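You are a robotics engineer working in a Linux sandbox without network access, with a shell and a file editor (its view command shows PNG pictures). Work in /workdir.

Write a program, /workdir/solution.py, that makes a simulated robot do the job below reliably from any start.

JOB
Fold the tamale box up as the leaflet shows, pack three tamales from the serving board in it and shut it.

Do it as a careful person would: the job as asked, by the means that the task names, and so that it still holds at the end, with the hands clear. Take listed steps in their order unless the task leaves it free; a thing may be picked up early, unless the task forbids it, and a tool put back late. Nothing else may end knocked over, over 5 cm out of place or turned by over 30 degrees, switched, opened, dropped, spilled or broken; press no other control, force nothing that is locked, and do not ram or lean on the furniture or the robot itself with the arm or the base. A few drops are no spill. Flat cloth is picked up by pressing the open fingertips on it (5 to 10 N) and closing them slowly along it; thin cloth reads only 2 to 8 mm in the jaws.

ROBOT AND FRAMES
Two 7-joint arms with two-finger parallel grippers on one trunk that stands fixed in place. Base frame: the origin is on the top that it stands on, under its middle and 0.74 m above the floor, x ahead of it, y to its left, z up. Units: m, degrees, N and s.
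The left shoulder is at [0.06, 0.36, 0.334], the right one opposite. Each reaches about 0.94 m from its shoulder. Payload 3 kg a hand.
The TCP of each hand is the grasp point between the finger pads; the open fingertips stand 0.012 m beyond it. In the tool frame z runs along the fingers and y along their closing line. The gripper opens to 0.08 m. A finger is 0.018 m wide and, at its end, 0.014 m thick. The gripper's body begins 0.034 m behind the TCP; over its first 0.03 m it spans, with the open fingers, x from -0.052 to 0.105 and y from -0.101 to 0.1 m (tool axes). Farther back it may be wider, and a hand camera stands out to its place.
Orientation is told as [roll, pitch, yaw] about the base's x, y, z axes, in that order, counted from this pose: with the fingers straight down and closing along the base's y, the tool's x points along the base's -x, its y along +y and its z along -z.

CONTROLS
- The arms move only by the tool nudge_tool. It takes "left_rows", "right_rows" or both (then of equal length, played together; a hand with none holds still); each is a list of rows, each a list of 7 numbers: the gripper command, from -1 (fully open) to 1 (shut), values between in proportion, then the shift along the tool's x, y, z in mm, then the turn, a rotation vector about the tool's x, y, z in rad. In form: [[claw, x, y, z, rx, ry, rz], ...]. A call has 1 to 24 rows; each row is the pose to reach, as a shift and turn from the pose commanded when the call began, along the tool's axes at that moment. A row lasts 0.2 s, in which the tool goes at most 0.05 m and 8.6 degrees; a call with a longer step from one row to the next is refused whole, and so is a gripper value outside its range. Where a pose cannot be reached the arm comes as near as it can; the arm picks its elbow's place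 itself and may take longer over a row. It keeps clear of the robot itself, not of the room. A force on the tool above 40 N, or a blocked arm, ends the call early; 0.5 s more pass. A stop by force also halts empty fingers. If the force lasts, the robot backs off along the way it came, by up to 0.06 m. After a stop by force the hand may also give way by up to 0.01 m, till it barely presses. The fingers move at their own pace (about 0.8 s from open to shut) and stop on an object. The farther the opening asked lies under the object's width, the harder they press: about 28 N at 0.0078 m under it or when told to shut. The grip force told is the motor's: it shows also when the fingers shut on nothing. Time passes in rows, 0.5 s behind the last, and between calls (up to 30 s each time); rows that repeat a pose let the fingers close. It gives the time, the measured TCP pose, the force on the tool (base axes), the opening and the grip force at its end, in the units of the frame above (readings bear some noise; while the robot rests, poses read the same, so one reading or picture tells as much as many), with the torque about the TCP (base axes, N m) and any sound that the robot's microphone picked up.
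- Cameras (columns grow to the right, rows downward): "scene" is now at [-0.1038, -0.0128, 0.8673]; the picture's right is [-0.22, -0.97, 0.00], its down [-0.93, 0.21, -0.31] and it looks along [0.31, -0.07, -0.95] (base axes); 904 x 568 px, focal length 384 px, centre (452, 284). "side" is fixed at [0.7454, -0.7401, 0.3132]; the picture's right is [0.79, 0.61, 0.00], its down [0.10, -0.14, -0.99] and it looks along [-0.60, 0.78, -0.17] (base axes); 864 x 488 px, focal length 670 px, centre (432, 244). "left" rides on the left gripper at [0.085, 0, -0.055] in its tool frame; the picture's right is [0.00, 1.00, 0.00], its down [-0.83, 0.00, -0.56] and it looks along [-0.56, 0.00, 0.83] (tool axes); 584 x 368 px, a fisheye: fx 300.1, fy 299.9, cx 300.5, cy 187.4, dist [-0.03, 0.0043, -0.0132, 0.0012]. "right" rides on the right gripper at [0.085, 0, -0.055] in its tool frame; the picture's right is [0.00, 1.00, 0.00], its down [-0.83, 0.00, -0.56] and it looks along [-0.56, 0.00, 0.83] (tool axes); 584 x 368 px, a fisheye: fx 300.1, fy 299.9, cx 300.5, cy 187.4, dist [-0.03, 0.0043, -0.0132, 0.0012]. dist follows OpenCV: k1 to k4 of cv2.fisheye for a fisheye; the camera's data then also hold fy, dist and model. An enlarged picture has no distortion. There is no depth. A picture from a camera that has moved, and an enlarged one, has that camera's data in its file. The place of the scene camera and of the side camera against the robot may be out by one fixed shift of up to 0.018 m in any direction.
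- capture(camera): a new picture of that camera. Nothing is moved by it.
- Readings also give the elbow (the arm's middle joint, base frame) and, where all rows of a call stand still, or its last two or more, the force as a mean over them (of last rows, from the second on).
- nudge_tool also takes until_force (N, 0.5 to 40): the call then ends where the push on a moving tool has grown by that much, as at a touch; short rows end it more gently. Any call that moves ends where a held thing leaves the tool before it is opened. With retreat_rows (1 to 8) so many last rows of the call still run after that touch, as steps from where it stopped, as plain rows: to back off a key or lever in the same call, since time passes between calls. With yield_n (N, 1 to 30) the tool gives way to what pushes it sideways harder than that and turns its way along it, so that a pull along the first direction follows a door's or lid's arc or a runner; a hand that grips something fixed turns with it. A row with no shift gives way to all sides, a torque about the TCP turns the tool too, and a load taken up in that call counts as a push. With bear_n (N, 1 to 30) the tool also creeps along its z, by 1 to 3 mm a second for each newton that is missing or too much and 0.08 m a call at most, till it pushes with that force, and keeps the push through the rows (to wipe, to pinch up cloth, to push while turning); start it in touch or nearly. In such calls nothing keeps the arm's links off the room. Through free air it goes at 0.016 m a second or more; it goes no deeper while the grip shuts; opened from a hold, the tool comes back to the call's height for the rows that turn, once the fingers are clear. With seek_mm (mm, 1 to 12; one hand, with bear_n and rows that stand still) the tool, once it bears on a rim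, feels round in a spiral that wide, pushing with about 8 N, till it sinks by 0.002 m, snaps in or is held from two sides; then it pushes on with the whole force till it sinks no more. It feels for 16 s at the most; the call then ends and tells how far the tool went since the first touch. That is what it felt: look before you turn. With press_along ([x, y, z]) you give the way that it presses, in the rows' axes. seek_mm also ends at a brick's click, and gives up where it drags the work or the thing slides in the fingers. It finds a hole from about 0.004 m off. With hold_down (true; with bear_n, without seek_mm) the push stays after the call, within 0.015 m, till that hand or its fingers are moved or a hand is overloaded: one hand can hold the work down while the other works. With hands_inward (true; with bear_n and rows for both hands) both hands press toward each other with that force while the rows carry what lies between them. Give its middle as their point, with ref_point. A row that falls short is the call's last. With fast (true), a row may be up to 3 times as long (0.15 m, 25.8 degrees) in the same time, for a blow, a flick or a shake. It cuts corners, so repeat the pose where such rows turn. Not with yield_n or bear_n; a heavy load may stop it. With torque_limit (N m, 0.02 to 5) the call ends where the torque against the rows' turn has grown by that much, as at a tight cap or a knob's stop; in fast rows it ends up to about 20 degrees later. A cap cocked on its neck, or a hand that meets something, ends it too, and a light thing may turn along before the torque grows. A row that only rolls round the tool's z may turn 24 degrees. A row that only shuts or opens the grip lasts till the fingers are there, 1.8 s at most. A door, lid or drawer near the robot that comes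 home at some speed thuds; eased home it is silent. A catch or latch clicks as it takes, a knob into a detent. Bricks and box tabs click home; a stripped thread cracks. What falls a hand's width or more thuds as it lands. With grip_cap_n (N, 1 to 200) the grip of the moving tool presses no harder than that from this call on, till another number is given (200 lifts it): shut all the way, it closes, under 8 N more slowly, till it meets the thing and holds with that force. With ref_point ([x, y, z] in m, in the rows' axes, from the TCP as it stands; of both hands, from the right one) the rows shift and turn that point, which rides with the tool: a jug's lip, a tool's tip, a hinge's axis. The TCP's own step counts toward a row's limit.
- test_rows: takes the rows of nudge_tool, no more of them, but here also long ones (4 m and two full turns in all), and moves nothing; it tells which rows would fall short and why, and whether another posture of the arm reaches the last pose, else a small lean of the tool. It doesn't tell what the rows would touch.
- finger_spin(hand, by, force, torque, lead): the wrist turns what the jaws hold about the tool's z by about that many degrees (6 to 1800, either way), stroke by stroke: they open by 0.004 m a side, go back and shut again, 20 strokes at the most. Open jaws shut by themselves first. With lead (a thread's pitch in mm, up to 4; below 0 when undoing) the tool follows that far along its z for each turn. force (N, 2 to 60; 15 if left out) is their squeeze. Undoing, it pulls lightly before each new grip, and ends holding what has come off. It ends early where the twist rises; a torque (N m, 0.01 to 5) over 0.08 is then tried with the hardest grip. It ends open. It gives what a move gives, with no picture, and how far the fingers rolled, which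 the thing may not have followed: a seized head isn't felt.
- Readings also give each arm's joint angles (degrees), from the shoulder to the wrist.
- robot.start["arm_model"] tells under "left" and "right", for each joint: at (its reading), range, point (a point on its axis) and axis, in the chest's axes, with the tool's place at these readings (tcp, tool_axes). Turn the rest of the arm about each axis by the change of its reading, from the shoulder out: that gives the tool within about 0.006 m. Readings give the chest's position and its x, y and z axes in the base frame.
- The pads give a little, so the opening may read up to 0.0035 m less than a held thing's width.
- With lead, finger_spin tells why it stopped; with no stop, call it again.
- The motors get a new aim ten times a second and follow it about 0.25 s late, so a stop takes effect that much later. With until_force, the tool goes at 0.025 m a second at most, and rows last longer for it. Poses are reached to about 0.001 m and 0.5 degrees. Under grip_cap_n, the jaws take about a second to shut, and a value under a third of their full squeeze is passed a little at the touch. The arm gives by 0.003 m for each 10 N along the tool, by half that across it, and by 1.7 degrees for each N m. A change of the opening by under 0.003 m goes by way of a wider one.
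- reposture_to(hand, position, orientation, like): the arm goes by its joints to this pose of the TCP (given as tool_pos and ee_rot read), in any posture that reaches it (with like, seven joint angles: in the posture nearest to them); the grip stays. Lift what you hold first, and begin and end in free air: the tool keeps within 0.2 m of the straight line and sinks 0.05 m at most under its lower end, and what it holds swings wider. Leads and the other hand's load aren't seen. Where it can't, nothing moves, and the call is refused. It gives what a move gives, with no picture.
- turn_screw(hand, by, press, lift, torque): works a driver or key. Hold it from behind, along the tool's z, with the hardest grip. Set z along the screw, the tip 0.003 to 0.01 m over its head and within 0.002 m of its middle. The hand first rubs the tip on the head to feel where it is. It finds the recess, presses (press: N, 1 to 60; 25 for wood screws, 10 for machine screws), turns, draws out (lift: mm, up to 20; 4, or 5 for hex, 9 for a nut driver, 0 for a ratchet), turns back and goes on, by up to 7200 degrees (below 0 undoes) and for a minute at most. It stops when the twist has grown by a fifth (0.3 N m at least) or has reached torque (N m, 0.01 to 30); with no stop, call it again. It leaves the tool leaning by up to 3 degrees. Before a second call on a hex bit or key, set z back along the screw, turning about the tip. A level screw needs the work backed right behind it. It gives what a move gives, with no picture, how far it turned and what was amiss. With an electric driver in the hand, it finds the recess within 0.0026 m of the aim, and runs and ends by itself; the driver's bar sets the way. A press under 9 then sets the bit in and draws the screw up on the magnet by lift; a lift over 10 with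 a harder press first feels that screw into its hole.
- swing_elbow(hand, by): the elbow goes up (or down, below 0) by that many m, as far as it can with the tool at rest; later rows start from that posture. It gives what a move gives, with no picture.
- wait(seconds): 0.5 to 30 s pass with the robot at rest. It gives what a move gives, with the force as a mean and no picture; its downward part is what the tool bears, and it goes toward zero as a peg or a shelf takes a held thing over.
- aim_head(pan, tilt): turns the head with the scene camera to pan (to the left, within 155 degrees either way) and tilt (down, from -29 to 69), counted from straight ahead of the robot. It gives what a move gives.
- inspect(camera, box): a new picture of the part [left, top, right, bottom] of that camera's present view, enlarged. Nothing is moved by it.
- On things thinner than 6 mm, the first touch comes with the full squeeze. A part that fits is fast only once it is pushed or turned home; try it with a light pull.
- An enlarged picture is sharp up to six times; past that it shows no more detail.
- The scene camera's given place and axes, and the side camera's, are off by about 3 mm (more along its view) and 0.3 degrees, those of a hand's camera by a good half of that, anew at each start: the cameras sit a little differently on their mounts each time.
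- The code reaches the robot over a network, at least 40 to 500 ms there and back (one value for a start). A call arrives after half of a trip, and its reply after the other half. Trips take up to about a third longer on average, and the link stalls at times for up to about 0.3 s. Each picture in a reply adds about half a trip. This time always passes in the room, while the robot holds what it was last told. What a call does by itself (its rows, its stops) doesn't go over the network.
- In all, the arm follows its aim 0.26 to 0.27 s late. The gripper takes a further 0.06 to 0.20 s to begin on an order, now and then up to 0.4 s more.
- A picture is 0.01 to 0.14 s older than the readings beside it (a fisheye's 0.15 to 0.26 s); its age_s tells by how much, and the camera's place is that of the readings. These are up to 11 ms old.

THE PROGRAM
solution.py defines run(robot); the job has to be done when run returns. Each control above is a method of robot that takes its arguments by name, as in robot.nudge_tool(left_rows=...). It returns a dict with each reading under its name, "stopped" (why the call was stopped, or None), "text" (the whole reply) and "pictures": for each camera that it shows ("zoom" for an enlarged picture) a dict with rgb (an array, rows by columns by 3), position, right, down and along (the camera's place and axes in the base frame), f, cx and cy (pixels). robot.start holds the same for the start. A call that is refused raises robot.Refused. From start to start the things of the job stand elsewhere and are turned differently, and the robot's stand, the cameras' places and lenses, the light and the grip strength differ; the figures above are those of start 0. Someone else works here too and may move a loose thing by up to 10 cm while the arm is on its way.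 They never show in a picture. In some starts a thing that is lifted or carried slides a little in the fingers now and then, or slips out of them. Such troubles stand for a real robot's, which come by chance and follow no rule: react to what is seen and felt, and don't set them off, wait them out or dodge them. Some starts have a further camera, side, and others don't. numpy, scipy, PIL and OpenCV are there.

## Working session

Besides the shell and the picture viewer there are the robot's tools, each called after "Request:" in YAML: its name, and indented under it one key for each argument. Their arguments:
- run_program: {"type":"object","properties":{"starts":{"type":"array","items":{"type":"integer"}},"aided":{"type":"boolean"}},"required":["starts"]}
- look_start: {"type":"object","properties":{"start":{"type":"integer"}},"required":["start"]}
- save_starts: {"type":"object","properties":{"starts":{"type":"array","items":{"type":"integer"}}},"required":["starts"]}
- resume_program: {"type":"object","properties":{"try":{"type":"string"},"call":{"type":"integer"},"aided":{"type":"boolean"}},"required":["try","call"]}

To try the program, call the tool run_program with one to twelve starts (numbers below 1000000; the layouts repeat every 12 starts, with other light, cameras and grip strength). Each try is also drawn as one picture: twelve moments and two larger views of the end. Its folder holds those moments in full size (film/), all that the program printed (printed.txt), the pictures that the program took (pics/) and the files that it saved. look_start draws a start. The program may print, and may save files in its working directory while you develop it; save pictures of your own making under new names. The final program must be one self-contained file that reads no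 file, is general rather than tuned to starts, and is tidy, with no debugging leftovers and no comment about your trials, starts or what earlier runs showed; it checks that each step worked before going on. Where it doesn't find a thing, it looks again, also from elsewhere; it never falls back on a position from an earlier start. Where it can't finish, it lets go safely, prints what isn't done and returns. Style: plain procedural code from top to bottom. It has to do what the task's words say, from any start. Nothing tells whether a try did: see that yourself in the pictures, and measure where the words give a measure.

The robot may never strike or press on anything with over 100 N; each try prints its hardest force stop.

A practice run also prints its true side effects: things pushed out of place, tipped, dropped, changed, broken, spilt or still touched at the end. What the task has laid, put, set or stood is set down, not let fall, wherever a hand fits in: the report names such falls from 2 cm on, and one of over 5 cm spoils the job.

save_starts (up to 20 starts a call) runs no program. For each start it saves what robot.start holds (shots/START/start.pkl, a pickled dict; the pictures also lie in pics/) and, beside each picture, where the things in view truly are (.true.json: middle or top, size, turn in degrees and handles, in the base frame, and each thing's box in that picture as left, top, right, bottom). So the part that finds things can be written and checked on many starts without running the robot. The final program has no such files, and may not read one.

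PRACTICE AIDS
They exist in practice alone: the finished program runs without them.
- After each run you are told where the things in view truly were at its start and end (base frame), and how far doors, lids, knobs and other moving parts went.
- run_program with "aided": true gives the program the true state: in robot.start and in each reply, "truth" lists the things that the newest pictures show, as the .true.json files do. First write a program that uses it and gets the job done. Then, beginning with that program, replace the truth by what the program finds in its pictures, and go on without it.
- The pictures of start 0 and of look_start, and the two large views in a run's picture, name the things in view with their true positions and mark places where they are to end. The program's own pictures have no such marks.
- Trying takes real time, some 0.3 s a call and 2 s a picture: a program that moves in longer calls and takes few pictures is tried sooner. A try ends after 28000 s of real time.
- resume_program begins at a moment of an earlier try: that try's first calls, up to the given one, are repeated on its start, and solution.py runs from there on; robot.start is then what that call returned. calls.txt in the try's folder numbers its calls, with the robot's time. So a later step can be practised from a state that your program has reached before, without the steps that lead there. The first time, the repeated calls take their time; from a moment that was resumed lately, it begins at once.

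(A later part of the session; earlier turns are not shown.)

```bash
cd /workdir && ls && wc -l p/*.py && cat mk.sh && cat p/e_steps.py
```

```text
dev
dg.sh
final_084.py
mk.sh
p
pics
runs
shots
solution.py
start0
v
  278 p/a_motion.py
  348 p/b_vision.py
  167 p/c_track.py
  268 p/d_handle.py
  459 p/e_steps.py
   98 p/z_spy.py
 1618 total
#!/bin/sh
# mk.sh final | dev | resume RUN STEP [count]
cd /workdir; cat p/[a-e]_*.py > /tmp/final.py
if [ "$1" = final ]; then cp /tmp/final.py solution.py; else cat /tmp/final.py p/z_spy.py > solution.py; fi
if [ "$1" = resume ]; then sed -i "s/^RESUME = None/RESUME = ('$2', '$3', ${4:-99})/" solution.py
python3 - "$2" "$3" <<'P'
import pickle,sys
t=[s for s in pickle.load(open(f'/workdir/runs/{sys.argv[1]}/states.pkl','rb')) if s[0]==sys.argv[2]][0][1]
L=[l.split() for l in open(f'/workdir/runs/{sys.argv[1]}/calls.txt')]
print('call',[l for l in L if float(l[1])<=t+0.051][-1],t)
P
fi
python3 -c "import ast;ast.parse(open('/workdir/solution.py').read())"; wc -l /tmp/final.py

# ---------------------------------------------------------------- the steps of the job

def raise_far_wall():
    slide_blank(165, 115, 7)
    grip('F', OPEN)
    go('F', at(-55, -5, 60, 15), 25)
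    rest_on('F', -55, -5, 15)
    grip('L', SHUT)
    go('L', at(165, 5, 100, 0, 15), 37)
    raise_panel('L', 'far', 5, 52, (0, 0, 0), (0, 28, 0), 14, 85)
    aside('L')
    lift('F', 90)
    aside('F')


def crease_far_wall():
    """Bends the far wall past upright, and draws the blank out so that there is room at its near wall."""
    pinch('L', -45, 24, 0, 0, 20, out=14, width=72)
    carry(box_pose(), 26, count=7)
    carry((227, 135, 11))
    release()
    place((213, 134, 10))
    aside('L')


def raise_near_wall():
    if not is_near(213, 134, 10, 14, 7):
        crease_far_wall()
        S.box['far'] = 64
        locate('far')
    grip('F', SHUT)
    go('F', at(-143, -15, 80, 0, 15), 30)
    move(F=[at(-153, -15, 30, 0, 15)])
    grip('L', claw(36))
    go('L', at(70, -10, 90, -30, 10), 35)
    rest_on('L', 58, -10, -30)
    raise_panel('F', 'near', -15, 52, (0, 15, 0), (0, -4, 0), 14, 118, 155)
    go('F', pose(130, 0, 110, 30, 15), 20)
    aside('F')
    lift('L', 25)
    move(L=[at(65, -35, 95, -45, 12)])
    aside('L')


def outer_finger(x, y, z, width=0, lean_x=0, lean_y=0):
    """F's pose with the outside corner of its finger on the box's side at a point."""
    p, R = at(x, y, z, 0, lean_x, lean_y)
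    return p - (width / 2 + 14) * R[:, 1], R, claw(width)


def inner_finger(y, z, width):
    """F's pose with the pad of its finger on the side away from the box at a point."""
    p, R = at(-15, y, z)
    return p + width / 2 * R[:, 1], R, claw(width)


def hold_for_front():
    """L holds the blank down by the far wall, with F ready ahead of the front wall."""
    if not S.hold:
        pinch('L', 48, 22, 10, 0, 4, out=6, width=72, enter=-40)
    if not is_near(*FRONT_PLACE, 1, 1):
        carry(FRONT_PLACE, 0)
        bear('L', 15)
        S.hold['r'] = tip(S.aim['L'])[2] - 1.5
        grip('F', SHUT)
        go('F', outer_finger(-15, -196, 60), 10)


def fold_front_ears():
    pinch('L', 48, 22, 10, 0, 4, out=6, width=72, enter=-40)
    if S.box['far_front_ear'] < 50:
        carry((200, 88, -3), 0)
        fold_ear('F', 'far_front_ear', 114, (93, -13, -12), 20, 112)
    if S.box['near_front_ear'] < 50:
        carry((228, 150, 16), 8)
        fold_ear('F', 'near_front_ear', 132, (93, -8, -12), 8, 112)
        go('F', at(-20, -150, 100, 45, -5, -5), 10)
    hold_for_front()


def crease_front():
    """Pushes on the front's free edge till it curls up, then pushes its outer half upright."""
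    hold_for_front()
    low = skim_table('F', lambda z: outer_finger(-15, -196, z))
    y = -181.3
    move(F=[outer_finger(-15, -196, low)] * 2 + [outer_finger(-15, y, low)], step=1, settle=3)
    for _ in range(3):
        miss = 5 + force('F')[1]
        if miss < 1:
            break
        y += min(miss / 2, 3)
        move(F=[outer_finger(-15, y, low)], step=1, settle=2)
    path = []
    for a in range(1, 15):
        c, n = cs(a * np.array([1, 1.85, 2.6]))
        path.append(outer_finger(-15, y + 109 - c @ [51.5, 7, 50.5] + a / 8, low + n @ [51.5, 7, 49]))
    move(F=path, settle=1)
    move(F=[outer_finger(-15, -150, 52), outer_finger(-15, -130, 55)], step=4, settle=1)
    move(F=[outer_finger(-15, -160, 56), outer_finger(-15, -196, 60)], step=10, settle=1)


def raise_front():
    """Pinches the front's raised half and swings the whole front up with it."""
    hold_for_front()
    move(F=[inner_finger(-190, 55, 72), inner_finger(-184, 14, 66)], step=10, settle=1)
    move(F=[inner_finger(-127 - 57 * c, 57 * n - 18, 68.4 * c) for c, n in map(cs, range(35, 91, 5))], step=6, settle=4)
    if not 1.2 < opening('F') < 5:
        raise Trouble('the front is not between the fingers')
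    move(F=[(*at(-15, -75.5 - 51.5 * c, 39 + 51.5 * n), SHUT) for c, n in map(cs, range(5, 91, 5))], step=6, settle=2)
    move(F=[inner_finger(-85, 90, 25), inner_finger(-105, 90, 45), inner_finger(-130, 95, 70),
            inner_finger(-150, 120, 70), outer_finger(-15, -160, 115), outer_finger(-15, -160, 50)], step=12, settle=1)


def roll_front():
    """Rolls the front over the ears, squeezes the double wall flat and presses its tabs into their slots."""
    hold_for_front()
    if S.box['front'] < 80:
        lead_in = [(-15, -100, 52, 0, 0, -6), (-30, -74, 62, 12, -3, -12), (-45, -54, 68, 28, -7, -15)]
    else:
        lead_in = [(-30, -100, 85, 28, -7, -15), (-45, -40, 85, 32, -7, -15)]
    for point in lead_in + [(-45, -36, 66, 32, -7, -15), (-45, -24, 58, 42, -7, -15), (-45, -22, 44, 43, -7, -12),
                            (-45, -26, 32, 38, -7, -8), (-45, -32, 22, 31, -7, -4), (-45, -42, 21.5, 21, -7, 0)]:
        move(F=[outer_finger(*point)], step=4, settle=2)

    def inside(y, z, width, closing=None):
        return (*outer_finger(-45, y, z, width, -7)[:2], claw(closing or width))

    for rise in (0, 1, 2, 3, 3, 4, 4, 4):
        move(F=[inside(-42, 22, 21), inside(-48, 24 + rise, 15), inside(-53, 24.5 + rise, 9)],
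             step=2, settle=1, may_stop=True)
        grip('F', SHUT, 3, may_stop=True)
        flat = opening('F') < 11.5
        if flat:
            grip('F', claw(6), 3, may_stop=True)
            for _ in range(3):
                if tip(measured('F'))[2] > 14:
                    move(F=[inside(-53, 3, 9, 6)], step=1.5, settle=2, until_force=30)
        move(F=[inside(-53, 20, 9, 20), inside(-38, 22, 28)], step=4, may_stop=True)
        if flat and S.clicks >= 2:
            break
    else:
        raise Trouble('the tabs do not click home')
    S.box.update(near=90, far_front_ear=90, near_front_ear=90, front=90, rim=86, inner=94)
    lift('F', 70)
    aside('F')
    carry((190, -20, 5))
    release()
    aside('L')


def fold_back_ears():
    """F holds the tray up, so that L has room to fold the back ears in."""
    bring_tray(190, -20, 5)
    pinch('F', -45, 24, 0, -4, 45)
    hoist()
    if S.box['far_back_ear'] < 81:
        carry((283, -145, 33, OVER_BOARD))
        fold_ear('L', 'far_back_ear', 114, (-90, -12, 12), 30, 160)
        S.box['far_back_ear'] = 90
    if S.box['near_back_ear'] < 81:
        carry((295, -118, 28, OVER_BOARD))
        fold_ear('L', 'near_back_ear', 132, (-90, -12, 12), 31, 160)
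    aside('L')
    set_down(*WINGS_PLACE)
    release()
    aside('F')


def ready_for_wing():
    bring_tray(*WINGS_PLACE)
    move(L=[(*S.aim['L'], SHUT)], F=[(*S.aim['F'], SHUT)])
    go('F', at(0, 40, 130, 80, 5, -5), 35)


def fold_near_wing():
    ready_for_wing()
    go('L', at(60, 208, 80, -50, 16, -15), 33)
    rest_on('L', 60, 208, -50, 16, -15)
    go('F', against([-131, 206, 60], [-X, Z], 90, 0, -2), 38)
    raise_panel('F', 'near_wing', 206, 44, (90, 0, -2), (90, -28, 1), 7, 118, 172, 12)
    lift('L', 70)
    aside('L')
    go('F', at(0, 40, 130, 80, 5, -5), 35)
    aside('F')


def fold_far_wing():
    ready_for_wing()
    go('F', at(-50, 200, 80, 52, -2, -16), 39)
    rest_on('F', -50, 200, 52, -2, -16)
    go('L', against([131, 202, 80], [X, Z], 0, 3, -5), 14)
    raise_panel('L', 'far_wing', 202, 44, (0, 3, -5), (0, 28, -5), 14, 118, 172, 4)
    lift('F', 70)
    aside('L')
    go('F', at(60, 0, 130, 80, 5, 5), 40)
    aside('F')


def lid_point(back, lid, s):
    """(y, z) of the point s along the lid from its hinge, at these angles of the back wall and the lid."""
    return np.array([74, 1.5]) + 54 * np.array(cs(back)) + s * np.array(cs(back + lid))


def on_flap(back, flap, r, width):
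    """L's pose round the flap, with the fingertips r from its crease."""
    y, z = lid_point(back, 0, 137) + r * np.array(cs(back + flap))
    return (*at(-45, y, z, -180, 0, 90 - back - flap), claw(width))


def hook(back, lean, s, gap=0):
    """L's pose with one of its open fingers behind the lid, s from its hinge."""
    c, n = cs(back)
    p, R = at(-55, *(lid_point(back, 0, s) + (1.5 + gap) * np.array([n, -c])), -180, -12 * n, lean)
    return p + 38 * R[:, 1], R, claw(76)


def present_lid(waiting):
    """F holds the tray up with the lid's end toward L, which comes to the pose that waiting gives."""
    bring_tray(*WINGS_PLACE)
    pinch('F', -45, 24, 0, -9, 45, hover=(25, 25))
    hoist()
    for goal in ((290, -140, 20, OVER_BOARD), (340, -300, 20, OVER_BOARD), LID_PRESENTED):
        carry(goal)
    grip('L', waiting()[2])
    go('L', waiting(), 53)
    follow_slip()


def fold_flap():
    start = max(S.box['flap'], 0)
    present_lid(lambda: on_flap(-2, start, 80, 60))
    move(L=[on_flap(-2, start, 20, 60)], step=10, settle=1)
    move(L=[on_flap(-2, start, 20, width) for width in (45, 30, 15, 5)], settle=3)
    carry((340, -295, 20, 100, 20), partner=lambda t: on_flap(0, start + (60 - start) * t, 20, 5), count=8)
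    carry((340, -285, 20, 85, -5), partner=lambda t: on_flap(0, 60 + 60 * t, 20, 5), count=8)
    move(L=[on_flap(0, 120 - 60 * t, 20, 5) for t in shares(6)], step=10, turn=4)
    move(L=[on_flap(0, 60, 20, 40), on_flap(0, 60, 65, 60)], step=15)
    carry(LID_PRESENTED, partner=lambda t: hook(0, 30 + 55 * t, 175, 83 * t - 55), count=8)


def raise_back():
    start = max(S.box['back'], 0)
    if not S.hold:
        present_lid(lambda: hook(start, 85, 175, 28))
    move(L=[hook(start, 85, 121, 26)], step=12, settle=1)
    carry((350, -270, 20, OVER_BOARD), partner=lambda t: hook(start - 4 + (97 - start) * t, 85 - 48 * t, 120 - 4 * t), count=14)
    S.box['back'] = 33
    move(L=[hook(93 - 58 * t, 37 + 11 * t, 116 + 4 * t) for t in shares(7)], step=14, turn=4)
    move(L=[hook(35, 48, 170, 10), pose(310, 40, 260, -150, 5, 10)], step=20)
    aside('L')
    set_down(*PACKING_PLACE)
    release()
    aside('F')


def sort_tamales():
    """The places (-1, 0, 1 across the box) in which tamales lie well, and the other tamales as (x, y, yaw)."""
    filled, loose = set(), []
    B, origin = box_frame(S.box)
    for x, y, yaw in find_tamales(close_look((200, -130, 0)), 200, -130, 190):
        across, along, _ = B.T @ ([x, y, 0] - origin)
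        slot = int(np.sign(across)) if abs(across) > 22 else 0
        if abs(across) < 72 and abs(along) < 22 and abs(yaw - S.box['yaw']) < 14:
            filled.add(slot)
        else:
            loose.append((x, y, yaw))
    return filled, sorted(loose, key=lambda t: -t[0] - 3 * t[1] * (t[1] > -130))


def spread_tamales():
    """Pushes the two outer tamales apart with the fingers, to make room between them."""
    move(L=[(*at(0, 3, 130, -90), SHUT)], step=25, settle=1)
    confirm_place('L')
    move(L=[at(0, 3, 40, -90)], step=25)
    move(L=[at(0, 3, 9, -90)], step=6, settle=1)
    move(L=[(*at(0, 3, 9, -90), claw(width)) for width in (8, 16, 24, 32, 37, 41)], settle=3)
    move(L=[(*at(0, 3, 9, -90), claw(36)), at(0, 3, 130, -90)], step=25)


def take_tamale(x, y, yaw, others):
    """Lifts a tamale. The jaws open less where another lies close by, and the hand leans away from the mast."""
    def hand(z):
        return pose(x, y, z, yaw - 90, np.clip((90 - x) / 15, 0, 5), 6)

    room = min([99] + [np.hypot(other[0] - x, (other[1] - y) / 3) for other in others])
    grip('L', claw(np.clip(2 * room - 62, 43, 58)))
    go('L', hand(130), np.interp(x, [20, 220], [55, 20]))
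    seen = [t for t in find_tamales(look('L'), x, y, 30) if np.hypot(t[0] - x, t[1] - y) < 15]
    if not seen:
        raise Trouble('a tamale is no longer where it was')
    x, y, yaw = np.mean([seen[0], (x, y, yaw)], axis=0)
    move(L=[hand(42)], step=25, settle=2)
    move(L=[hand(18)], step=5, settle=1, until_force=8)
    if tip(measured('L'))[2] > 23:
        raise Trouble('a finger met something over the board')
    grip('L', claw(24), 4)
    if not 28 < opening('L') < 42:
        raise Trouble('the tamale is not between the fingers')
    S.hold = dict(hand='L', thing='tamale')
    move(L=[hand(82)], step=15)


def put_tamale(slot):
    for _ in range(3):
        move(L=[at(37 * slot, 3, 82, -90, 0, 7)], step=20, settle=1)
        if not has_moved('L'):
            break
    move(L=[at(37 * slot, 3, 34, -90, 0, 7)], step=12, settle=1)
    lay_tamale(9)
    move(L=[at(37 * slot, 3, 130, -90, 0, 7)], step=20)


def pack():
    bring_tray(*PACKING_PLACE)
    go('F', pose(470, -400, 280, 30), 15)
    for _ in range(5):
        filled, loose = sort_tamales()
        if len(filled) == 3:
            return
        if not loose:
            raise Trouble('no further tamale is to be seen')
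        slot = next(slot for slot in (1, -1, 0) if slot not in filled)
        if slot == 0:
            spread_tamales()
        take_tamale(*loose[0], loose[1:])
        put_tamale(slot)
        aside('L')
        locate()
    raise Trouble('the tamales do not lie side by side in the box')


def behind_lid(back, lid, s, yaw, lean_x, lean_y):
    """L's pose with its shut fingers against the lid from behind, their ends s from its hinge."""
    slope = max(back + lid, 90 - lean_y)
    c, n = cs(slope)
    normal = np.array([0, n, -c])
    point = np.array([15, *lid_point(back, lid, 137)]) - (137 - s) * np.array([0, c, n])
    return against(point + 1.5 * normal, [normal], yaw, lean_x, lean_y)


def astride(lid, s, width=None, lean=None):
    """L's pose over the lid's hinge: one fingertip on the lid, s from it, the other behind the back wall."""
    c, n = cs(91 + lid)
    clearance = 2.5 if lean is None else 2.5 + 14 * max(0, cs(89 - lid - lean)[1])
    touch = lid_point(91, lid, s) + clearance * np.array([n, -c])
    if lean is None:
        gap = np.array([74.8, 45]) - touch
        width, lean = np.hypot(*gap), np.degrees(np.arctan2(-gap[1], gap[0]))
    c, n = cs(lean)
    return (*at(15, *(touch + width / 2 * np.array([c, -n])), 0, 8, lean), claw(width))


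def ahead(y, z, lean):
    """F's pose with the side of one open finger at a point ahead of the box."""
    p, R = against([45, y, z], [-Y], 92, 10, lean)
    return p - 46 * R[:, 1], R, claw(78)


def tucking(lid, flap, r):
    c, n = cs(91 + lid + flap)
    y, z = lid_point(91, lid, 137) + r * np.array([c, n]) + 1.5 * np.array([n, -c])
    return ahead(y, z - 2.5, -16)


def shut():
    """L lowers the lid and holds the box from behind, while F bends the flap in behind the front wall."""
    bring_tray(*PACKING_PLACE)
    locate('back', 'lid')
    move(L=[(*S.aim['L'], SHUT)], F=[(*S.aim['F'], claw(78))])
    go('F', ahead(-86, 90, -8), 30)
    confirm_place('F')
    move(F=[ahead(-84, 20, -8), ahead(-76.5, 20, -8)], step=10, settle=1)
    back, lid = S.box['back'] - 6, S.box['lid']
    if lid < 20:
        start = behind_lid(back, 0, 136, -95, 26, 12)
        go('L', shifted(start, y=18, z=60), 35)
        move(L=[shifted(start, y=18), start], step=10)
        move(L=[behind_lid(back + (91 - back) * t, 8 * t, 136 - 16 * min(1, 1.5 * t), -95, 26 - 12 * t * t,
                           12 + 12 * min(1, 2 * t)) for t in shares(8)], step=10, settle=1)
        move(L=[behind_lid(91, 8 + 40 * t, 120 - 28 * t, -95 + 95 * max(0, 1.5 * t - 0.5), 14 - 6 * t, 24)
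                for t in shares(12)], step=8, settle=1)
    else:
        go('L', shifted(behind_lid(back, lid, 92, 0, 8, 24), y=25, z=25), 35)
        move(L=[behind_lid(back + (91 - back) * t, lid + (48 - lid) * t, 92, 0, 8, 24) for t in np.linspace(0, 1, 6)],
             step=6, settle=1)
    move(L=[astride(48, 90, width, 24) for width in range(6, 79, 6)], step=6, settle=2)
    if np.linalg.norm(force('L')) > 12:
        raise Trouble('the lid does not give way')
    move(F=[ahead(-104, 24, -10), ahead(-120, 60, -12), ahead(-118, 95, -16)], step=10)
    move(L=[astride(53, 82, 78, 26), astride(58, 72, 78, 29), astride(62, 63, 78, 33), astride(62, 62)],
         step=4, turn=2, settle=2)
    S.box.update(back=90, lid=62)
    if has_moved('F'):
        move(L=[astride(62, 62)], step=2, settle=1)
    move(F=[tucking(62, 45, 36)], step=10)
    for flap, r in ((75, 31), (90, 28), (106, 26)):
        move(F=[tucking(62, flap, r)], step=4, settle=2)
    for lid in (67, 72, 76):
        move(F=[tucking(lid, 106 - 0.3 * (lid - 62), 25)], L=[astride(lid, 62)], step=3, settle=2)
    move(F=[ahead(-100, 68, -16), ahead(-105, 120, -12)], step=10)
    move(L=[astride(lid, 62) for lid in (80, 84, 88, 91)], step=3, settle=3)
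    move(L=[astride(88, 62, 76, 8)], step=3)
    lift('L', 70)
    aside('L')
    aside('F')


# what is to be done, the step that does it, and the angles that the creases must then have at least
STEPS = [
    ('raise the far wall', raise_far_wall, dict(far=33)),
    ('crease the far wall', crease_far_wall, dict(far=54)),
    ('raise the near wall', raise_near_wall, dict(near=68, near_front_ear=-25, near_back_ear=-25)),
    ('fold the front ears in', fold_front_ears, dict(far_front_ear=50, near_front_ear=50)),
    ('crease the front', crease_front, dict(rim=24)),
    ('raise the front', raise_front, dict(front=25)),
    ('roll the front over', roll_front, dict(front=80)),
    ('fold the back ears in', fold_back_ears, dict(far_back_ear=81, near_back_ear=81)),
    ('fold the near wing', fold_near_wing, dict(near_wing=85)),
    ('fold the far wing', fold_far_wing, dict(far_wing=85)),
    ('fold the flap', fold_flap, dict(flap=48)),
    ('raise the back wall', raise_back, dict(back=22)),
    ('pack three tamales', pack, {}),
    ('shut the box', shut, dict(back=78, lid=82)),
]


def achieve(what, step, least):
    """Does a step, and again if need be, till the pictures show that it has worked."""
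    for _ in range(4):
        try:
            step()
            S.box.update({crease: angle + 10 for crease, angle in least.items()})
            locate(*least)
            if all(S.box[crease] >= angle for crease, angle in least.items()):
                return
            print(f'Trying to {what}: the card is not bent far enough.')
        except Trouble as trouble:
            print(f'Trying to {what}: {trouble}.')
        let_go()
        locate(*{'far': 0, **least})
    raise Unfinished('four attempts failed')


def run(robot):
    S.robot, S.last, S.hold, S.clicks = robot, robot.start, None, 0
    S.seats = {camera: np.zeros(6) for camera in 'SLF'}
    S.box = dict.fromkeys((*POSE, *PANELS), 0.0)
    set_mirror(1)
    to_do = list(STEPS)
    try:
        survey()
        while to_do:
            achieve(*to_do[0])
            del to_do[0]
        print('The box is folded, packed with three tamales and shut.')
    except (Trouble, Unfinished, robot.Refused) as reason:
        let_go()
        print(f'Stopped: {reason}. Not done:', ', '.join(what for what, _, _ in to_do) + '.')
```

```bash
cd /workdir && cat p/a_motion.py && cat p/d_handle.py
```

```text
"""Folds the mailer box, packs three tamales in it and shuts it.

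Lengths are in mm, angles in degrees. The work frame is the base frame, mirrored if need be so that the
blank's lid points to +y. Hand 'L' is the one on the lid's side, hand 'F' the one on the front wall's side.
The box frame has its origin under the middle of the box's floor, y toward the lid and x toward the far wall.
A pose is a pair (place of the TCP, tool axes); in a path it may have a gripper command as a third item.
"""
import itertools
import re
from types import SimpleNamespace

import cv2
import numpy as np
from scipy.optimize import least_squares
from scipy.spatial.transform import Rotation

X, Y, Z = np.eye(3)
DOWN = np.diag([-1.0, 1.0, -1.0])
OPEN, SHUT = -1.0, 1.0
POSE = ('x', 'y', 'yaw', 'up', 'pitch')
ASIDE = {'L': (335, 190, 270, -20, 15), 'F': (335, -230, 190, 30, 12)}

# poses of the box at which both arms can reach the work
FRONT_PLACE = 227, 132, 16
WINGS_PLACE = 176, -22, -3
LID_PRESENTED = 340, -310, 20, 110, 42
PACKING_PLACE = 245, -42, -2
OVER_BOARD = 80

# angles of the back wall and the lid at which the two can come to rest
LID_STATES = (30, 0), (35, 40), (35, 80), (87, 48), (88, 92)

S = SimpleNamespace()


class Trouble(Exception):
    """A step went wrong and may be tried again."""


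class Unfinished(Exception):
    """The job cannot go on."""


# ---------------------------------------------------------------- geometry

def rot(axis, degrees):
    return Rotation.from_rotvec(np.asarray(axis, float) * np.radians(degrees)).as_matrix()


def cs(degrees):
    return np.cos(np.radians(degrees)), np.sin(np.radians(degrees))


def unit(v):
    return v / np.maximum(np.linalg.norm(v, axis=-1, keepdims=True), 1e-9)


def dot(a, b):
    return np.sum(a * b, axis=-1)


def shares(count):
    return np.arange(1, count + 1) / count


def claw(width):
    return float(np.clip(1 - width / 40, -1, 1))


def box_frame(box):
    return rot(Z, box['yaw']) @ rot(X, box['pitch']), np.array([box['x'], box['y'], box['up']])


def box_pose():
    return np.array([S.box[key] for key in POSE])


def place(values):
    """Notes the box's pose; height and pitch are zero unless given."""
    S.box.update(zip(POSE, (*values, 0, 0)))


def pose(x, y, z, yaw=0, lean_x=0, lean_y=0):
    """The pose with the fingertips at a point and the wrist leaning toward +x and +y."""
    R = rot(Y, lean_x) @ rot(X, -lean_y) @ rot(Z, yaw) @ DOWN
    return np.array([x, y, z]) - 12 * R[:, 2], R


def at(*args):
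    """As pose, in the box frame."""
    p, R = pose(*args)
    B, origin = box_frame(S.box)
    return B @ p + origin, B @ R


def against(point, normals, *hand):
    """The pose whose shut, rounded fingertips touch the planes through a point of the box frame."""
    R = pose(0, 0, 0, *hand)[1]
    point = np.array(point, float)
    for normal in normals:
        v = -R.T @ normal
        point = point + normal * (5.5 * abs(v[0]) + 14 * abs(v[1]) - 3.5 * v[2] + 3.5 * np.hypot(v[0], v[2]))
    return at(*point, *hand)


def shifted(p, x=0, y=0, z=0):
    return p[0] + rot(Z, S.box['yaw']) @ [x, y, z], p[1]


def tip(p):
    """Where the fingertips of a pose are in the box frame."""
    B, origin = box_frame(S.box)
    return B.T @ (p[0] + 12 * p[1][:, 2] - origin)


# ---------------------------------------------------------------- readings and moves

def set_mirror(sign):
    S.mirror = sign
    S.M = np.diag([1.0, sign, 1.0])
    S.arm = dict(zip('LF', ('left', 'right')[::sign]))
    S.aim = {hand: measured(hand) for hand in 'LF'}
    S.grip = {hand: claw(opening(hand)) for hand in 'LF'}


def reading(hand, name):
    return S.last[f'{S.arm[hand]}_{name}']


def opening(hand):
    return 1000 * reading(hand, 'opening')


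def measured(hand):
    R = Rotation.from_euler('xyz', reading(hand, 'ee_rot'), degrees=True).as_matrix()
    return 1000 * S.M @ reading(hand, 'tool_pos'), S.M @ R @ DOWN @ S.M


def force(hand):
    """The force on a tool, along the box's axes."""
    value = S.last.get(f'{S.arm[hand]}_mean force', reading(hand, 'wrist_force'))
    return rot(Z, -S.box['yaw']) @ S.M @ value


def turn_between(a, b):
    return Rotation.from_matrix(a[1].T @ b[1]).as_rotvec()


def cut_rows(paths, step, turn):
    """Paths of equal length cut into rows, each {hand: (place, axes, gripper command)}."""
    rows = []
    now = {hand: (*S.aim[hand], S.grip[hand]) for hand in paths}
    for goals in zip(*paths.values()):
        goals = {hand: (*goal, now[hand][2])[:3] for hand, goal in zip(paths, goals)}
        ways = {hand: (goals[hand][0] - now[hand][0], turn_between(now[hand], goals[hand])) for hand in paths}
        count = max(max(np.linalg.norm(d) / step, np.degrees(np.linalg.norm(w)) / turn) for d, w in ways.values())
        for t in shares(max(1, int(np.ceil(count - 1e-6)))):
            rows.append({hand: (now[hand][0] + t * d, now[hand][1] @ Rotation.from_rotvec(t * w).as_matrix(),
                                goals[hand][2]) for hand, (d, w) in ways.items()})
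        now = goals
    return rows


def tool_row(base, goal):
    shift = S.M @ base[1].T @ (goal[0] - base[0])
    return [float(v) for v in (goal[2], *shift, *(S.mirror * S.M @ turn_between(base, goal)))]


def play(rows, **options):
    """Plays rows. After a stop it returns those that are left."""
    for part in np.array_split(np.arange(len(rows)), -(-len(rows) // 24)):
        tables = {f'{S.arm[hand]}_rows': [tool_row(S.aim[hand], rows[i][hand]) for i in part] for hand in rows[0]}
        S.last = S.robot.nudge_tool(**tables, **options)
        S.clicks += S.last.get('heard', '').count('click')
        if S.last['stopped']:
            where = re.search(r'row (\d+)', S.last['stopped'])
            done = min(int(where.group(1)), len(part)) if where else len(part)
            left = rows[part[0] + max(0, done - (1 if 'held thing' in S.last['stopped'] else 3)):]
            S.aim = {hand: measured(hand) for hand in 'LF'}
            S.grip.update({hand: goal[2] for hand, goal in left[0].items()})
            return left
        for hand, (p, R, grip) in rows[part[-1]].items():
            short = any('out of reach' in key and key.startswith(S.arm[hand]) for key in S.last)
            S.aim[hand] = measured(hand) if short else (p, R)
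            S.grip[hand] = grip
            if np.linalg.norm(S.aim[hand][0] - p) > 15:
                raise Trouble('a pose is out of reach')
    return []


def move(step=40, turn=8, settle=0, may_stop=False, L=None, F=None, **options):
    """Moves one hand or both along paths, by at most step and turn a row. After a stop it goes on slowly."""
    paths = {hand: path for hand, path in (('L', L), ('F', F)) if path}
    before = {hand: (*S.aim[hand], S.grip[hand]) for hand in 'LF'}
    rows = cut_rows(paths, step, turn)
    rows += rows[-1:] * settle
    patience = 12
    while True:
        rows = play(rows, **options)
        if S.hold and opening(S.hold['hand']) < (1 if S.hold['thing'] == 'box' else 28):
            thing, S.hold = S.hold['thing'], None
            raise Trouble(f'the {thing} slipped out of the fingers')
        if not rows or may_stop or 'until_force' in options:
            return
        harmless = 'held thing' in S.last['stopped']
        patience -= 1 if harmless else 3 if step <= 10 else 6
        if patience <= 0:
            raise Trouble('a hand is blocked')
        rows = [{**before, **row} for row in rows]
        start = cut_rows({hand: [rows[0][hand]] for hand in 'LF'}, *((step, turn) if harmless else (2, 2)))
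        rows = start + rows[1:] + rows[-1:]


def move_one(hand, path, **options):
    move(**{hand: path}, **options)


def grip(hand, command, settle=0, **options):
    move_one(hand, [(*S.aim[hand], command)], settle=settle, **options)


def chain(hand, angles):
    """Tool place, tool axes and a point on each joint's axis at these joint angles."""
    model = S.robot.start['arm_model']['left' if hand == 'L' else 'right']
    R, t, joints = np.eye(3), np.array([0, 0, 334.0]), []
    for point, axis, change in zip(1000 * np.array(model['point']), model['axis'], angles - np.array(model['at'])):
        joints.append(R @ point + t)
        R = R @ rot(unit(np.array(axis)), change)
        t = joints[-1] - R @ point
    return 1000 * R @ model['tcp'] + t, R @ np.array(model['tool_axes']).T, joints


def joints_for(hand, goal, elbow):
    """Joint angles for a pose, with the elbow swung away from the mast by the angle given."""
    side = 1 if hand == 'L' else -1
    p, R = goal[:2]

    def miss(angles):
        a, B, joints = chain(hand, angles)
        line, arm = unit(joints[5] - joints[1]), joints[3] - joints[1]
        swing = np.degrees(np.arctan2(side * arm @ np.cross(Z, line), arm @ (Z - line * line[2])))
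        return np.r_[a - p, 200 * Rotation.from_matrix(B @ R.T).as_rotvec(), swing - elbow]

    azimuth = np.degrees(np.arctan2(360 - side * p[1], p[0] - 60))
    yaw = (side * np.degrees(np.arctan2(-R[1, 0], -R[0, 0])) + 250) % 360 - 250
    guess = [azimuth - 2 * elbow, 15 + abs(elbow) / 2, 2 * elbow, 150, -elbow, 30, azimuth + yaw + elbow]
    q = least_squares(miss, guess, xtol=1e-5, max_nfev=60).x
    twin = np.r_[q[0] % 360 - 180, -q[1], q[2] % 360 - 180, q[3:]]
    return min(q, twin, key=lambda v: (np.abs(v[[0, 2]]).max() > 162, v[1] < 0))


def go(hand, goal, elbow):
    """Goes through free air to a pose in a chosen posture, by rows first where the joints' way is refused."""
    p, R = goal[:2]
    request = dict(hand=S.arm[hand], position=list(S.M @ p / 1000), like=list(joints_for(hand, goal, elbow)),
                   orientation=list(Rotation.from_matrix(S.M @ R @ S.M @ DOWN).as_euler('xyz', degrees=True)))
    for _ in range(2):
        try:
            S.last = S.robot.reposture_to(**request)
        except S.robot.Refused:
            move_one(hand, [(p, R)], step=25, turn=6, settle=1)
            continue
        if S.last['stopped']:
            S.aim = {h: measured(h) for h in 'LF'}
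            raise Trouble('an arm met something on its way')
        S.aim[hand] = p, R
        return


def aside(hand):
    go(hand, pose(*ASIDE[hand]), 30)


def lift(hand, height):
    """Lifts a hand, gently at first."""
    move_one(hand, [shifted(S.aim[hand], z=z) for z in (2.5, 5, 7.5, 10, 14, 20, height)], step=20)



# ---------------------------------------------------------------- ways of handling the card

def slide_blank(x, y, yaw):
    """Drags the flat blank to a place under F's open fingertips."""
    for _ in range(7):
        if is_near(x, y, yaw, 9, 11):
            return
        shift = 1.1 * np.array([x - S.box['x'], y - S.box['y'], 0])
        shift *= min(1, 70 / np.linalg.norm(shift))
        turn = np.clip(2.5 * (yaw - S.box['yaw']), -25, 25)
        B, origin = box_frame(S.box)
        wish = (B.T @ ([170, 80, 0] - shift / 2 - origin))[:2]
        spots = np.clip(wish, [-100, -65], [100, 65]), np.clip(wish, [-50, -125], [50, 200])
        spot = B @ [*min(spots, key=lambda p: np.linalg.norm(p - wish)), 0] + origin

        def hand(t, z):
            return (*pose(*(spot + t * shift + z * Z), 20 + (t - 0.5) * turn), OPEN)

        move(F=[shifted(S.aim['F'], z=5), hand(0, 75)], step=25, settle=1)
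        if has_moved('F'):
            continue
        move(F=[hand(0, 13)], step=25, settle=2)
        move(F=[hand(0, 0)], step=2.5, settle=3)
        move(F=[hand(t, 0) for t in shares(4)], step=4.5, turn=3, settle=2)
        place((*(origin + shift / 1.1)[:2], S.box['yaw'] + turn / 4))
        lift('F', 75)
        locate()
    raise Trouble('the blank does not slide to its place')


def rest_on(hand, x, y, *angles):
    """Sets a hand's fingertips on the card, to hold it down."""
    confirm_place(hand)
    move_one(hand, [against([x, y, 12], [Z], *angles)], step=25, settle=2)
    move_one(hand, [against([x, y, 2], [Z], *angles)], step=2.5, settle=1)


def bear(hand, newtons):
    """Presses down with a hand."""
    for _ in range(3):
        miss = newtons - force(hand)[2]
        if abs(miss) < 3:
            return
        move_one(hand, [shifted(S.aim[hand], z=-np.clip(miss / 3, -3, 7.5))], step=2.5, settle=3)


def skim_table(hand, beside):
    """Feels for the table beside the card. It returns the height at which the fingertips just clear it."""
    move_one(hand, [beside(12)], step=18, settle=1)
    move_one(hand, [beside(3)], step=3, settle=2)
    offset = (tip(measured(hand)) - tip(beside(3)))[2]
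    move_one(hand, [beside(-0.6 - offset)], step=0.6, settle=2, may_stop=True)
    return 0.7 - min(offset, 1) / 2


def raise_panel(hand, name, y, width, first, last, push, upright, over=None, slack=0):
    """Raises a side wall or wing while the other hand holds the card down.

    The fingertips push on its edge and lift it by friction, then get under it and push it up to the angle
    upright, and from there down to the angle over. The hand's angles go from first to last on the way.
    """
    hinge = np.array([PANELS[name][1][0], y, 0])
    out = X * np.sign(hinge[0])

    def edge(distance, z):
        angles = first + np.subtract(last, first) * np.clip(1 - distance / (width - 6), 0, 1)
        return against(hinge + distance * out + z * Z, [out, Z], *angles)

    def on_face(angle, r=width - 15):
        c, n = cs(angle)
        return against(hinge + out * (r * c + 1.5 * n) + Z * (1.5 + r * n - 1.5 * c), [n * out - c * Z], *last)

    low = skim_table(hand, lambda z: edge(width + 5, z))
    bear('F' if hand == 'L' else 'L', 23)
    if S.box[name] < 20:
        aim = width - push / 3
        move_one(hand, [edge(width + 5, low)] * 2 + [edge(aim, low)], step=1, settle=3)
        for _ in range(3):
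            miss = push - out @ force(hand)
            if miss < 1.5:
                break
            aim -= min(miss / 2.2, 4)
            move_one(hand, [edge(aim, low)], step=1.2, settle=2)
        slid = np.clip(out @ (tip(measured(hand)) - tip(edge(width, 0))) + 0.5, -7, 7)
        place(box_pose() + [*(rot(Z, S.box['yaw']) @ out * slid)[:2], 0, 0, 0])
        aim -= slid
        move_one(hand, [edge(aim - width * (1 - cs(a)[0]) - a / 18, low + (width - 4) * cs(a)[1])
                        for a in range(3, 58, 3)], settle=1)
        move_one(hand, [edge(0.9 * width, 0.85 * width), edge(width + 3, 0.55 * width)], step=6)
    move_one(hand, [edge(width + 3, 6)], step=6, settle=1)
    path = [edge(0.88 * width, 7), edge(0.72 * width, 0.385 * width), edge(0.5 * width, 0.52 * width)]
    move_one(hand, path + [edge(0.55 * width / np.tan(np.radians(a)), 0.55 * width) for a in (75, upright)],
             step=4, settle=2)
    if over:
        move_one(hand, [on_face(128 + (over - 128) * t, width - 15 + slack * t) for t in np.linspace(0, 1, 5)],
                 step=2.5, settle=2)
        if slack:
            move_one(hand, [shifted(S.aim[hand], z=-4)], step=1.5, settle=2)
        path = [on_face(a) for a in (140, 120, 100, 80, 65)] + [edge(0.5 * width, width + 25)]
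    else:
        path = [edge(0.2 * width, 0.62 * width), edge(0.75 * width, width), edge(0.8 * width, width + 25)]
    move_one(hand, path, step=8, settle=1)


def on_wall(hold, out=0, **changes):
    """The pose of a hold on the far wall: y along it, r up it, and leaning inward with it by lean."""
    h = SimpleNamespace(**{**hold, **changes})
    c, n = cs(h.lean)
    return at(86.5 + out - h.r * n, h.y, 1.5 + h.r * c, -90 if h.hand == 'L' else 90, -h.lean, h.lean_y)


def pinch(hand, y, r, lean, lean_y, elbow, out=0, width=50, enter=None, hover=(0, 0)):
    """Takes the far wall between the fingers, coming down on it at enter and moving along it to y."""
    enter = enter or y
    hold = dict(hand=hand, thing='box', y=y, r=r, lean=lean, lean_y=lean_y, enter=enter)

    def closing(gap):
        """The jaws stand a slanting wall up as they close, and the hand rises with it."""
        slant = min(max(90 + lean - S.box['far'], 0), np.degrees(np.arcsin(np.clip((gap - 3) / (52 - r), 0, 1))))
        return (*shifted(on_wall(hold, out * gap / width), z=r * (cs(lean - slant)[0] - cs(lean)[0])), claw(gap))

    grip(hand, claw(width))
    go(hand, shifted(on_wall(hold, out, y=enter, r=80, lean_y=lean_y - 8), *hover), elbow)
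    confirm_place(hand)
    move_one(hand, [on_wall(hold, out, y=enter, r=70, lean_y=lean_y - 4),
                    on_wall(hold, out, y=enter, r=r + 8, lean_y=lean_y - 4), closing(width)], step=14, settle=1)
    move_one(hand, [closing(gap) for gap in np.linspace(width, 24, 4)[1:]], settle=2)
    move_one(hand, [closing(gap) for gap in range(20, -1, -4)], settle=4)
    for _ in range(3):
        if opening(hand) > 4.5 and force(hand)[2] > 4:
            hold['r'] += 3
            move_one(hand, [on_wall(hold)], settle=3)
    if not 1.2 < opening(hand) < 7.5:
        raise Trouble('the far wall is not between the fingers')
    S.hold = hold
    S.box['far'] = 90 + lean


def carry(goal, lean=None, partner=None, count=6, **options):
    """Takes the held box to a pose and its far wall to a lean. Partner gives L's pose for each share of the way."""
    hold, start = S.hold, box_pose()
    goal, leans = np.array([*goal, 0, 0][:5]), (hold['lean'], hold['lean'] if lean is None else lean)
    paths = {'L': [], 'F': []}
    for t in shares(count):
        place(start + t * (goal - start))
        hold['lean'] = leans[0] + t * (leans[1] - leans[0])
        paths[hold['hand']].append(on_wall(hold))
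        if partner:
            paths['L'].append(partner(t))
    S.box['far'] = 90 + hold['lean']
    move(**paths, step=10, turn=3 if partner else 4, settle=2, **options)


def hoist():
    """Lifts the held box so high that it clears the board even if it slides in the fingers."""
    carry((*box_pose()[:3], OVER_BOARD))
    follow_slip()


def set_down(x, y, yaw):
    """Carries the held box level and clear of the board to a place, and lowers it."""
    carry((*box_pose()[:3], OVER_BOARD))
    carry((x, y, yaw, OVER_BOARD))
    carry((x, y, yaw))


def release():
    hold, S.hold = S.hold, None
    move_one(hold['hand'], [(*on_wall(hold, 10 * t), claw(60 * t)) for t in shares(4)], settle=2)
    way_out = dict(y=hold['enter'], lean_y=hold['lean_y'] - (hold['y'] - hold['enter']) / 20)
    move_one(hold['hand'], [on_wall(hold, 10, r=r, **way_out) for r in (40, 85)], step=15)


def bring_tray(x, y, yaw):
    """Takes the tray to a place by its far wall, unless it is there."""
    if is_near(x, y, yaw, 10, 4):
        return
    if S.box['y'] > 30:
        pinch('L', 0, 30, 0, 0, 20)
        carry((x, y, yaw))
    else:
        pinch('F', -45, 24, 0, -4, 45)
        hoist()
        set_down(x, y, yaw)
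    release()
    clear_hands()
    locate()


def fold_ear(hand, name, start, angles, elbow, final):
    """Sweeps an ear round its crease with the outside of one open finger."""
    side, end = (1 if 'far' in name else -1), (1 if 'back' in name else -1)

    def post(x, y, z):
        p, R = at(side * x, end * y, z, *angles)
        return p - side * np.sign(R[:, 1] @ box_frame(S.box)[0] @ X) * 27 * R[:, 1], R

    def arc(a):
        radius = min(42, 57 - a / 8)
        return post(86.5 - radius * cs(a)[1], 71 + radius * cs(a)[0], 18 + min(a, 90) / 5)

    grip(hand, claw(40))
    go(hand, post(start, 108, 90), elbow)
    if end > 0:
        follow_slip()
    move_one(hand, [post(start, 108, 90), post(start, 108, 14)], step=15)
    move_one(hand, [arc(a) for a in range(0, 61, 15)], step=6)
    move_one(hand, [arc(a) for a in np.linspace(75, final, 7)], step=7, settle=2)
    back = [arc(a) for a in np.linspace(final, 0.55 * final - 25, 5)[1:]]
    move_one(hand, back + [shifted(arc(0.55 * final - 35), z=65)], step=14)


def withdraw(hand):
    """Opens a hand that is at the work a little, draws it back along its fingers and lifts it."""
    p, R = S.aim[hand] = measured(hand)
    if np.linalg.norm(placed(frames(S.box)) - p, axis=1).min() < 70 or p[2] < 70:
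        grip(hand, min(S.grip[hand], claw(opening(hand) + 12)), may_stop=True)
        move_one(hand, [(p - 60 * R[:, 2], R)], step=8, may_stop=True)
    p, R = S.aim[hand]
    if p[2] < 130:
        move_one(hand, [(np.r_[p[:2], 130], R)], step=15, may_stop=True)


def clear_hands():
    """Takes both hands from the work to their places aside."""
    away = [hand for hand in 'LF' if np.linalg.norm(S.aim[hand][0] - pose(*ASIDE[hand])[0]) > 5]
    for hand in away:
        withdraw(hand)
    for hand in away:
        if hand == 'F' and S.aim[hand][0][1] > 40:
            go('F', pose(220, 10, 130, 50, 5), 35)
        aside(hand)


def lay_tamale(height):
    """Lowers the held tamale till it rests on something, and lets it go."""
    p, R = S.aim['L']
    for _ in range(3):
        move(L=[(np.r_[p[:2], height + 12], R)], step=5, settle=2, until_force=8)
        if not S.last['stopped'] or force('L')[2] > 2:
            break
    S.hold = None
    grip('L', claw(41), 3)


def let_go():
    """Sets down what is held and takes the hands away, as far as that can be done."""
    for _ in range(3):
        try:
            if S.hold and S.hold['thing'] == 'tamale':
                lay_tamale(8)
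            if S.hold:
                other = 'F' if S.hold['hand'] == 'L' else 'L'
                withdraw(other)
                aside(other)
                if S.box['up']:
                    set_down(*WINGS_PLACE)
                elif S.box['y'] > 80:
                    carry((205, 130, 8))
                release()
            return clear_hands()
        except Trouble as trouble:
            print(f'While letting go: {trouble}.')
        finally:
            if not S.hold:
                place(box_pose()[:3])
```

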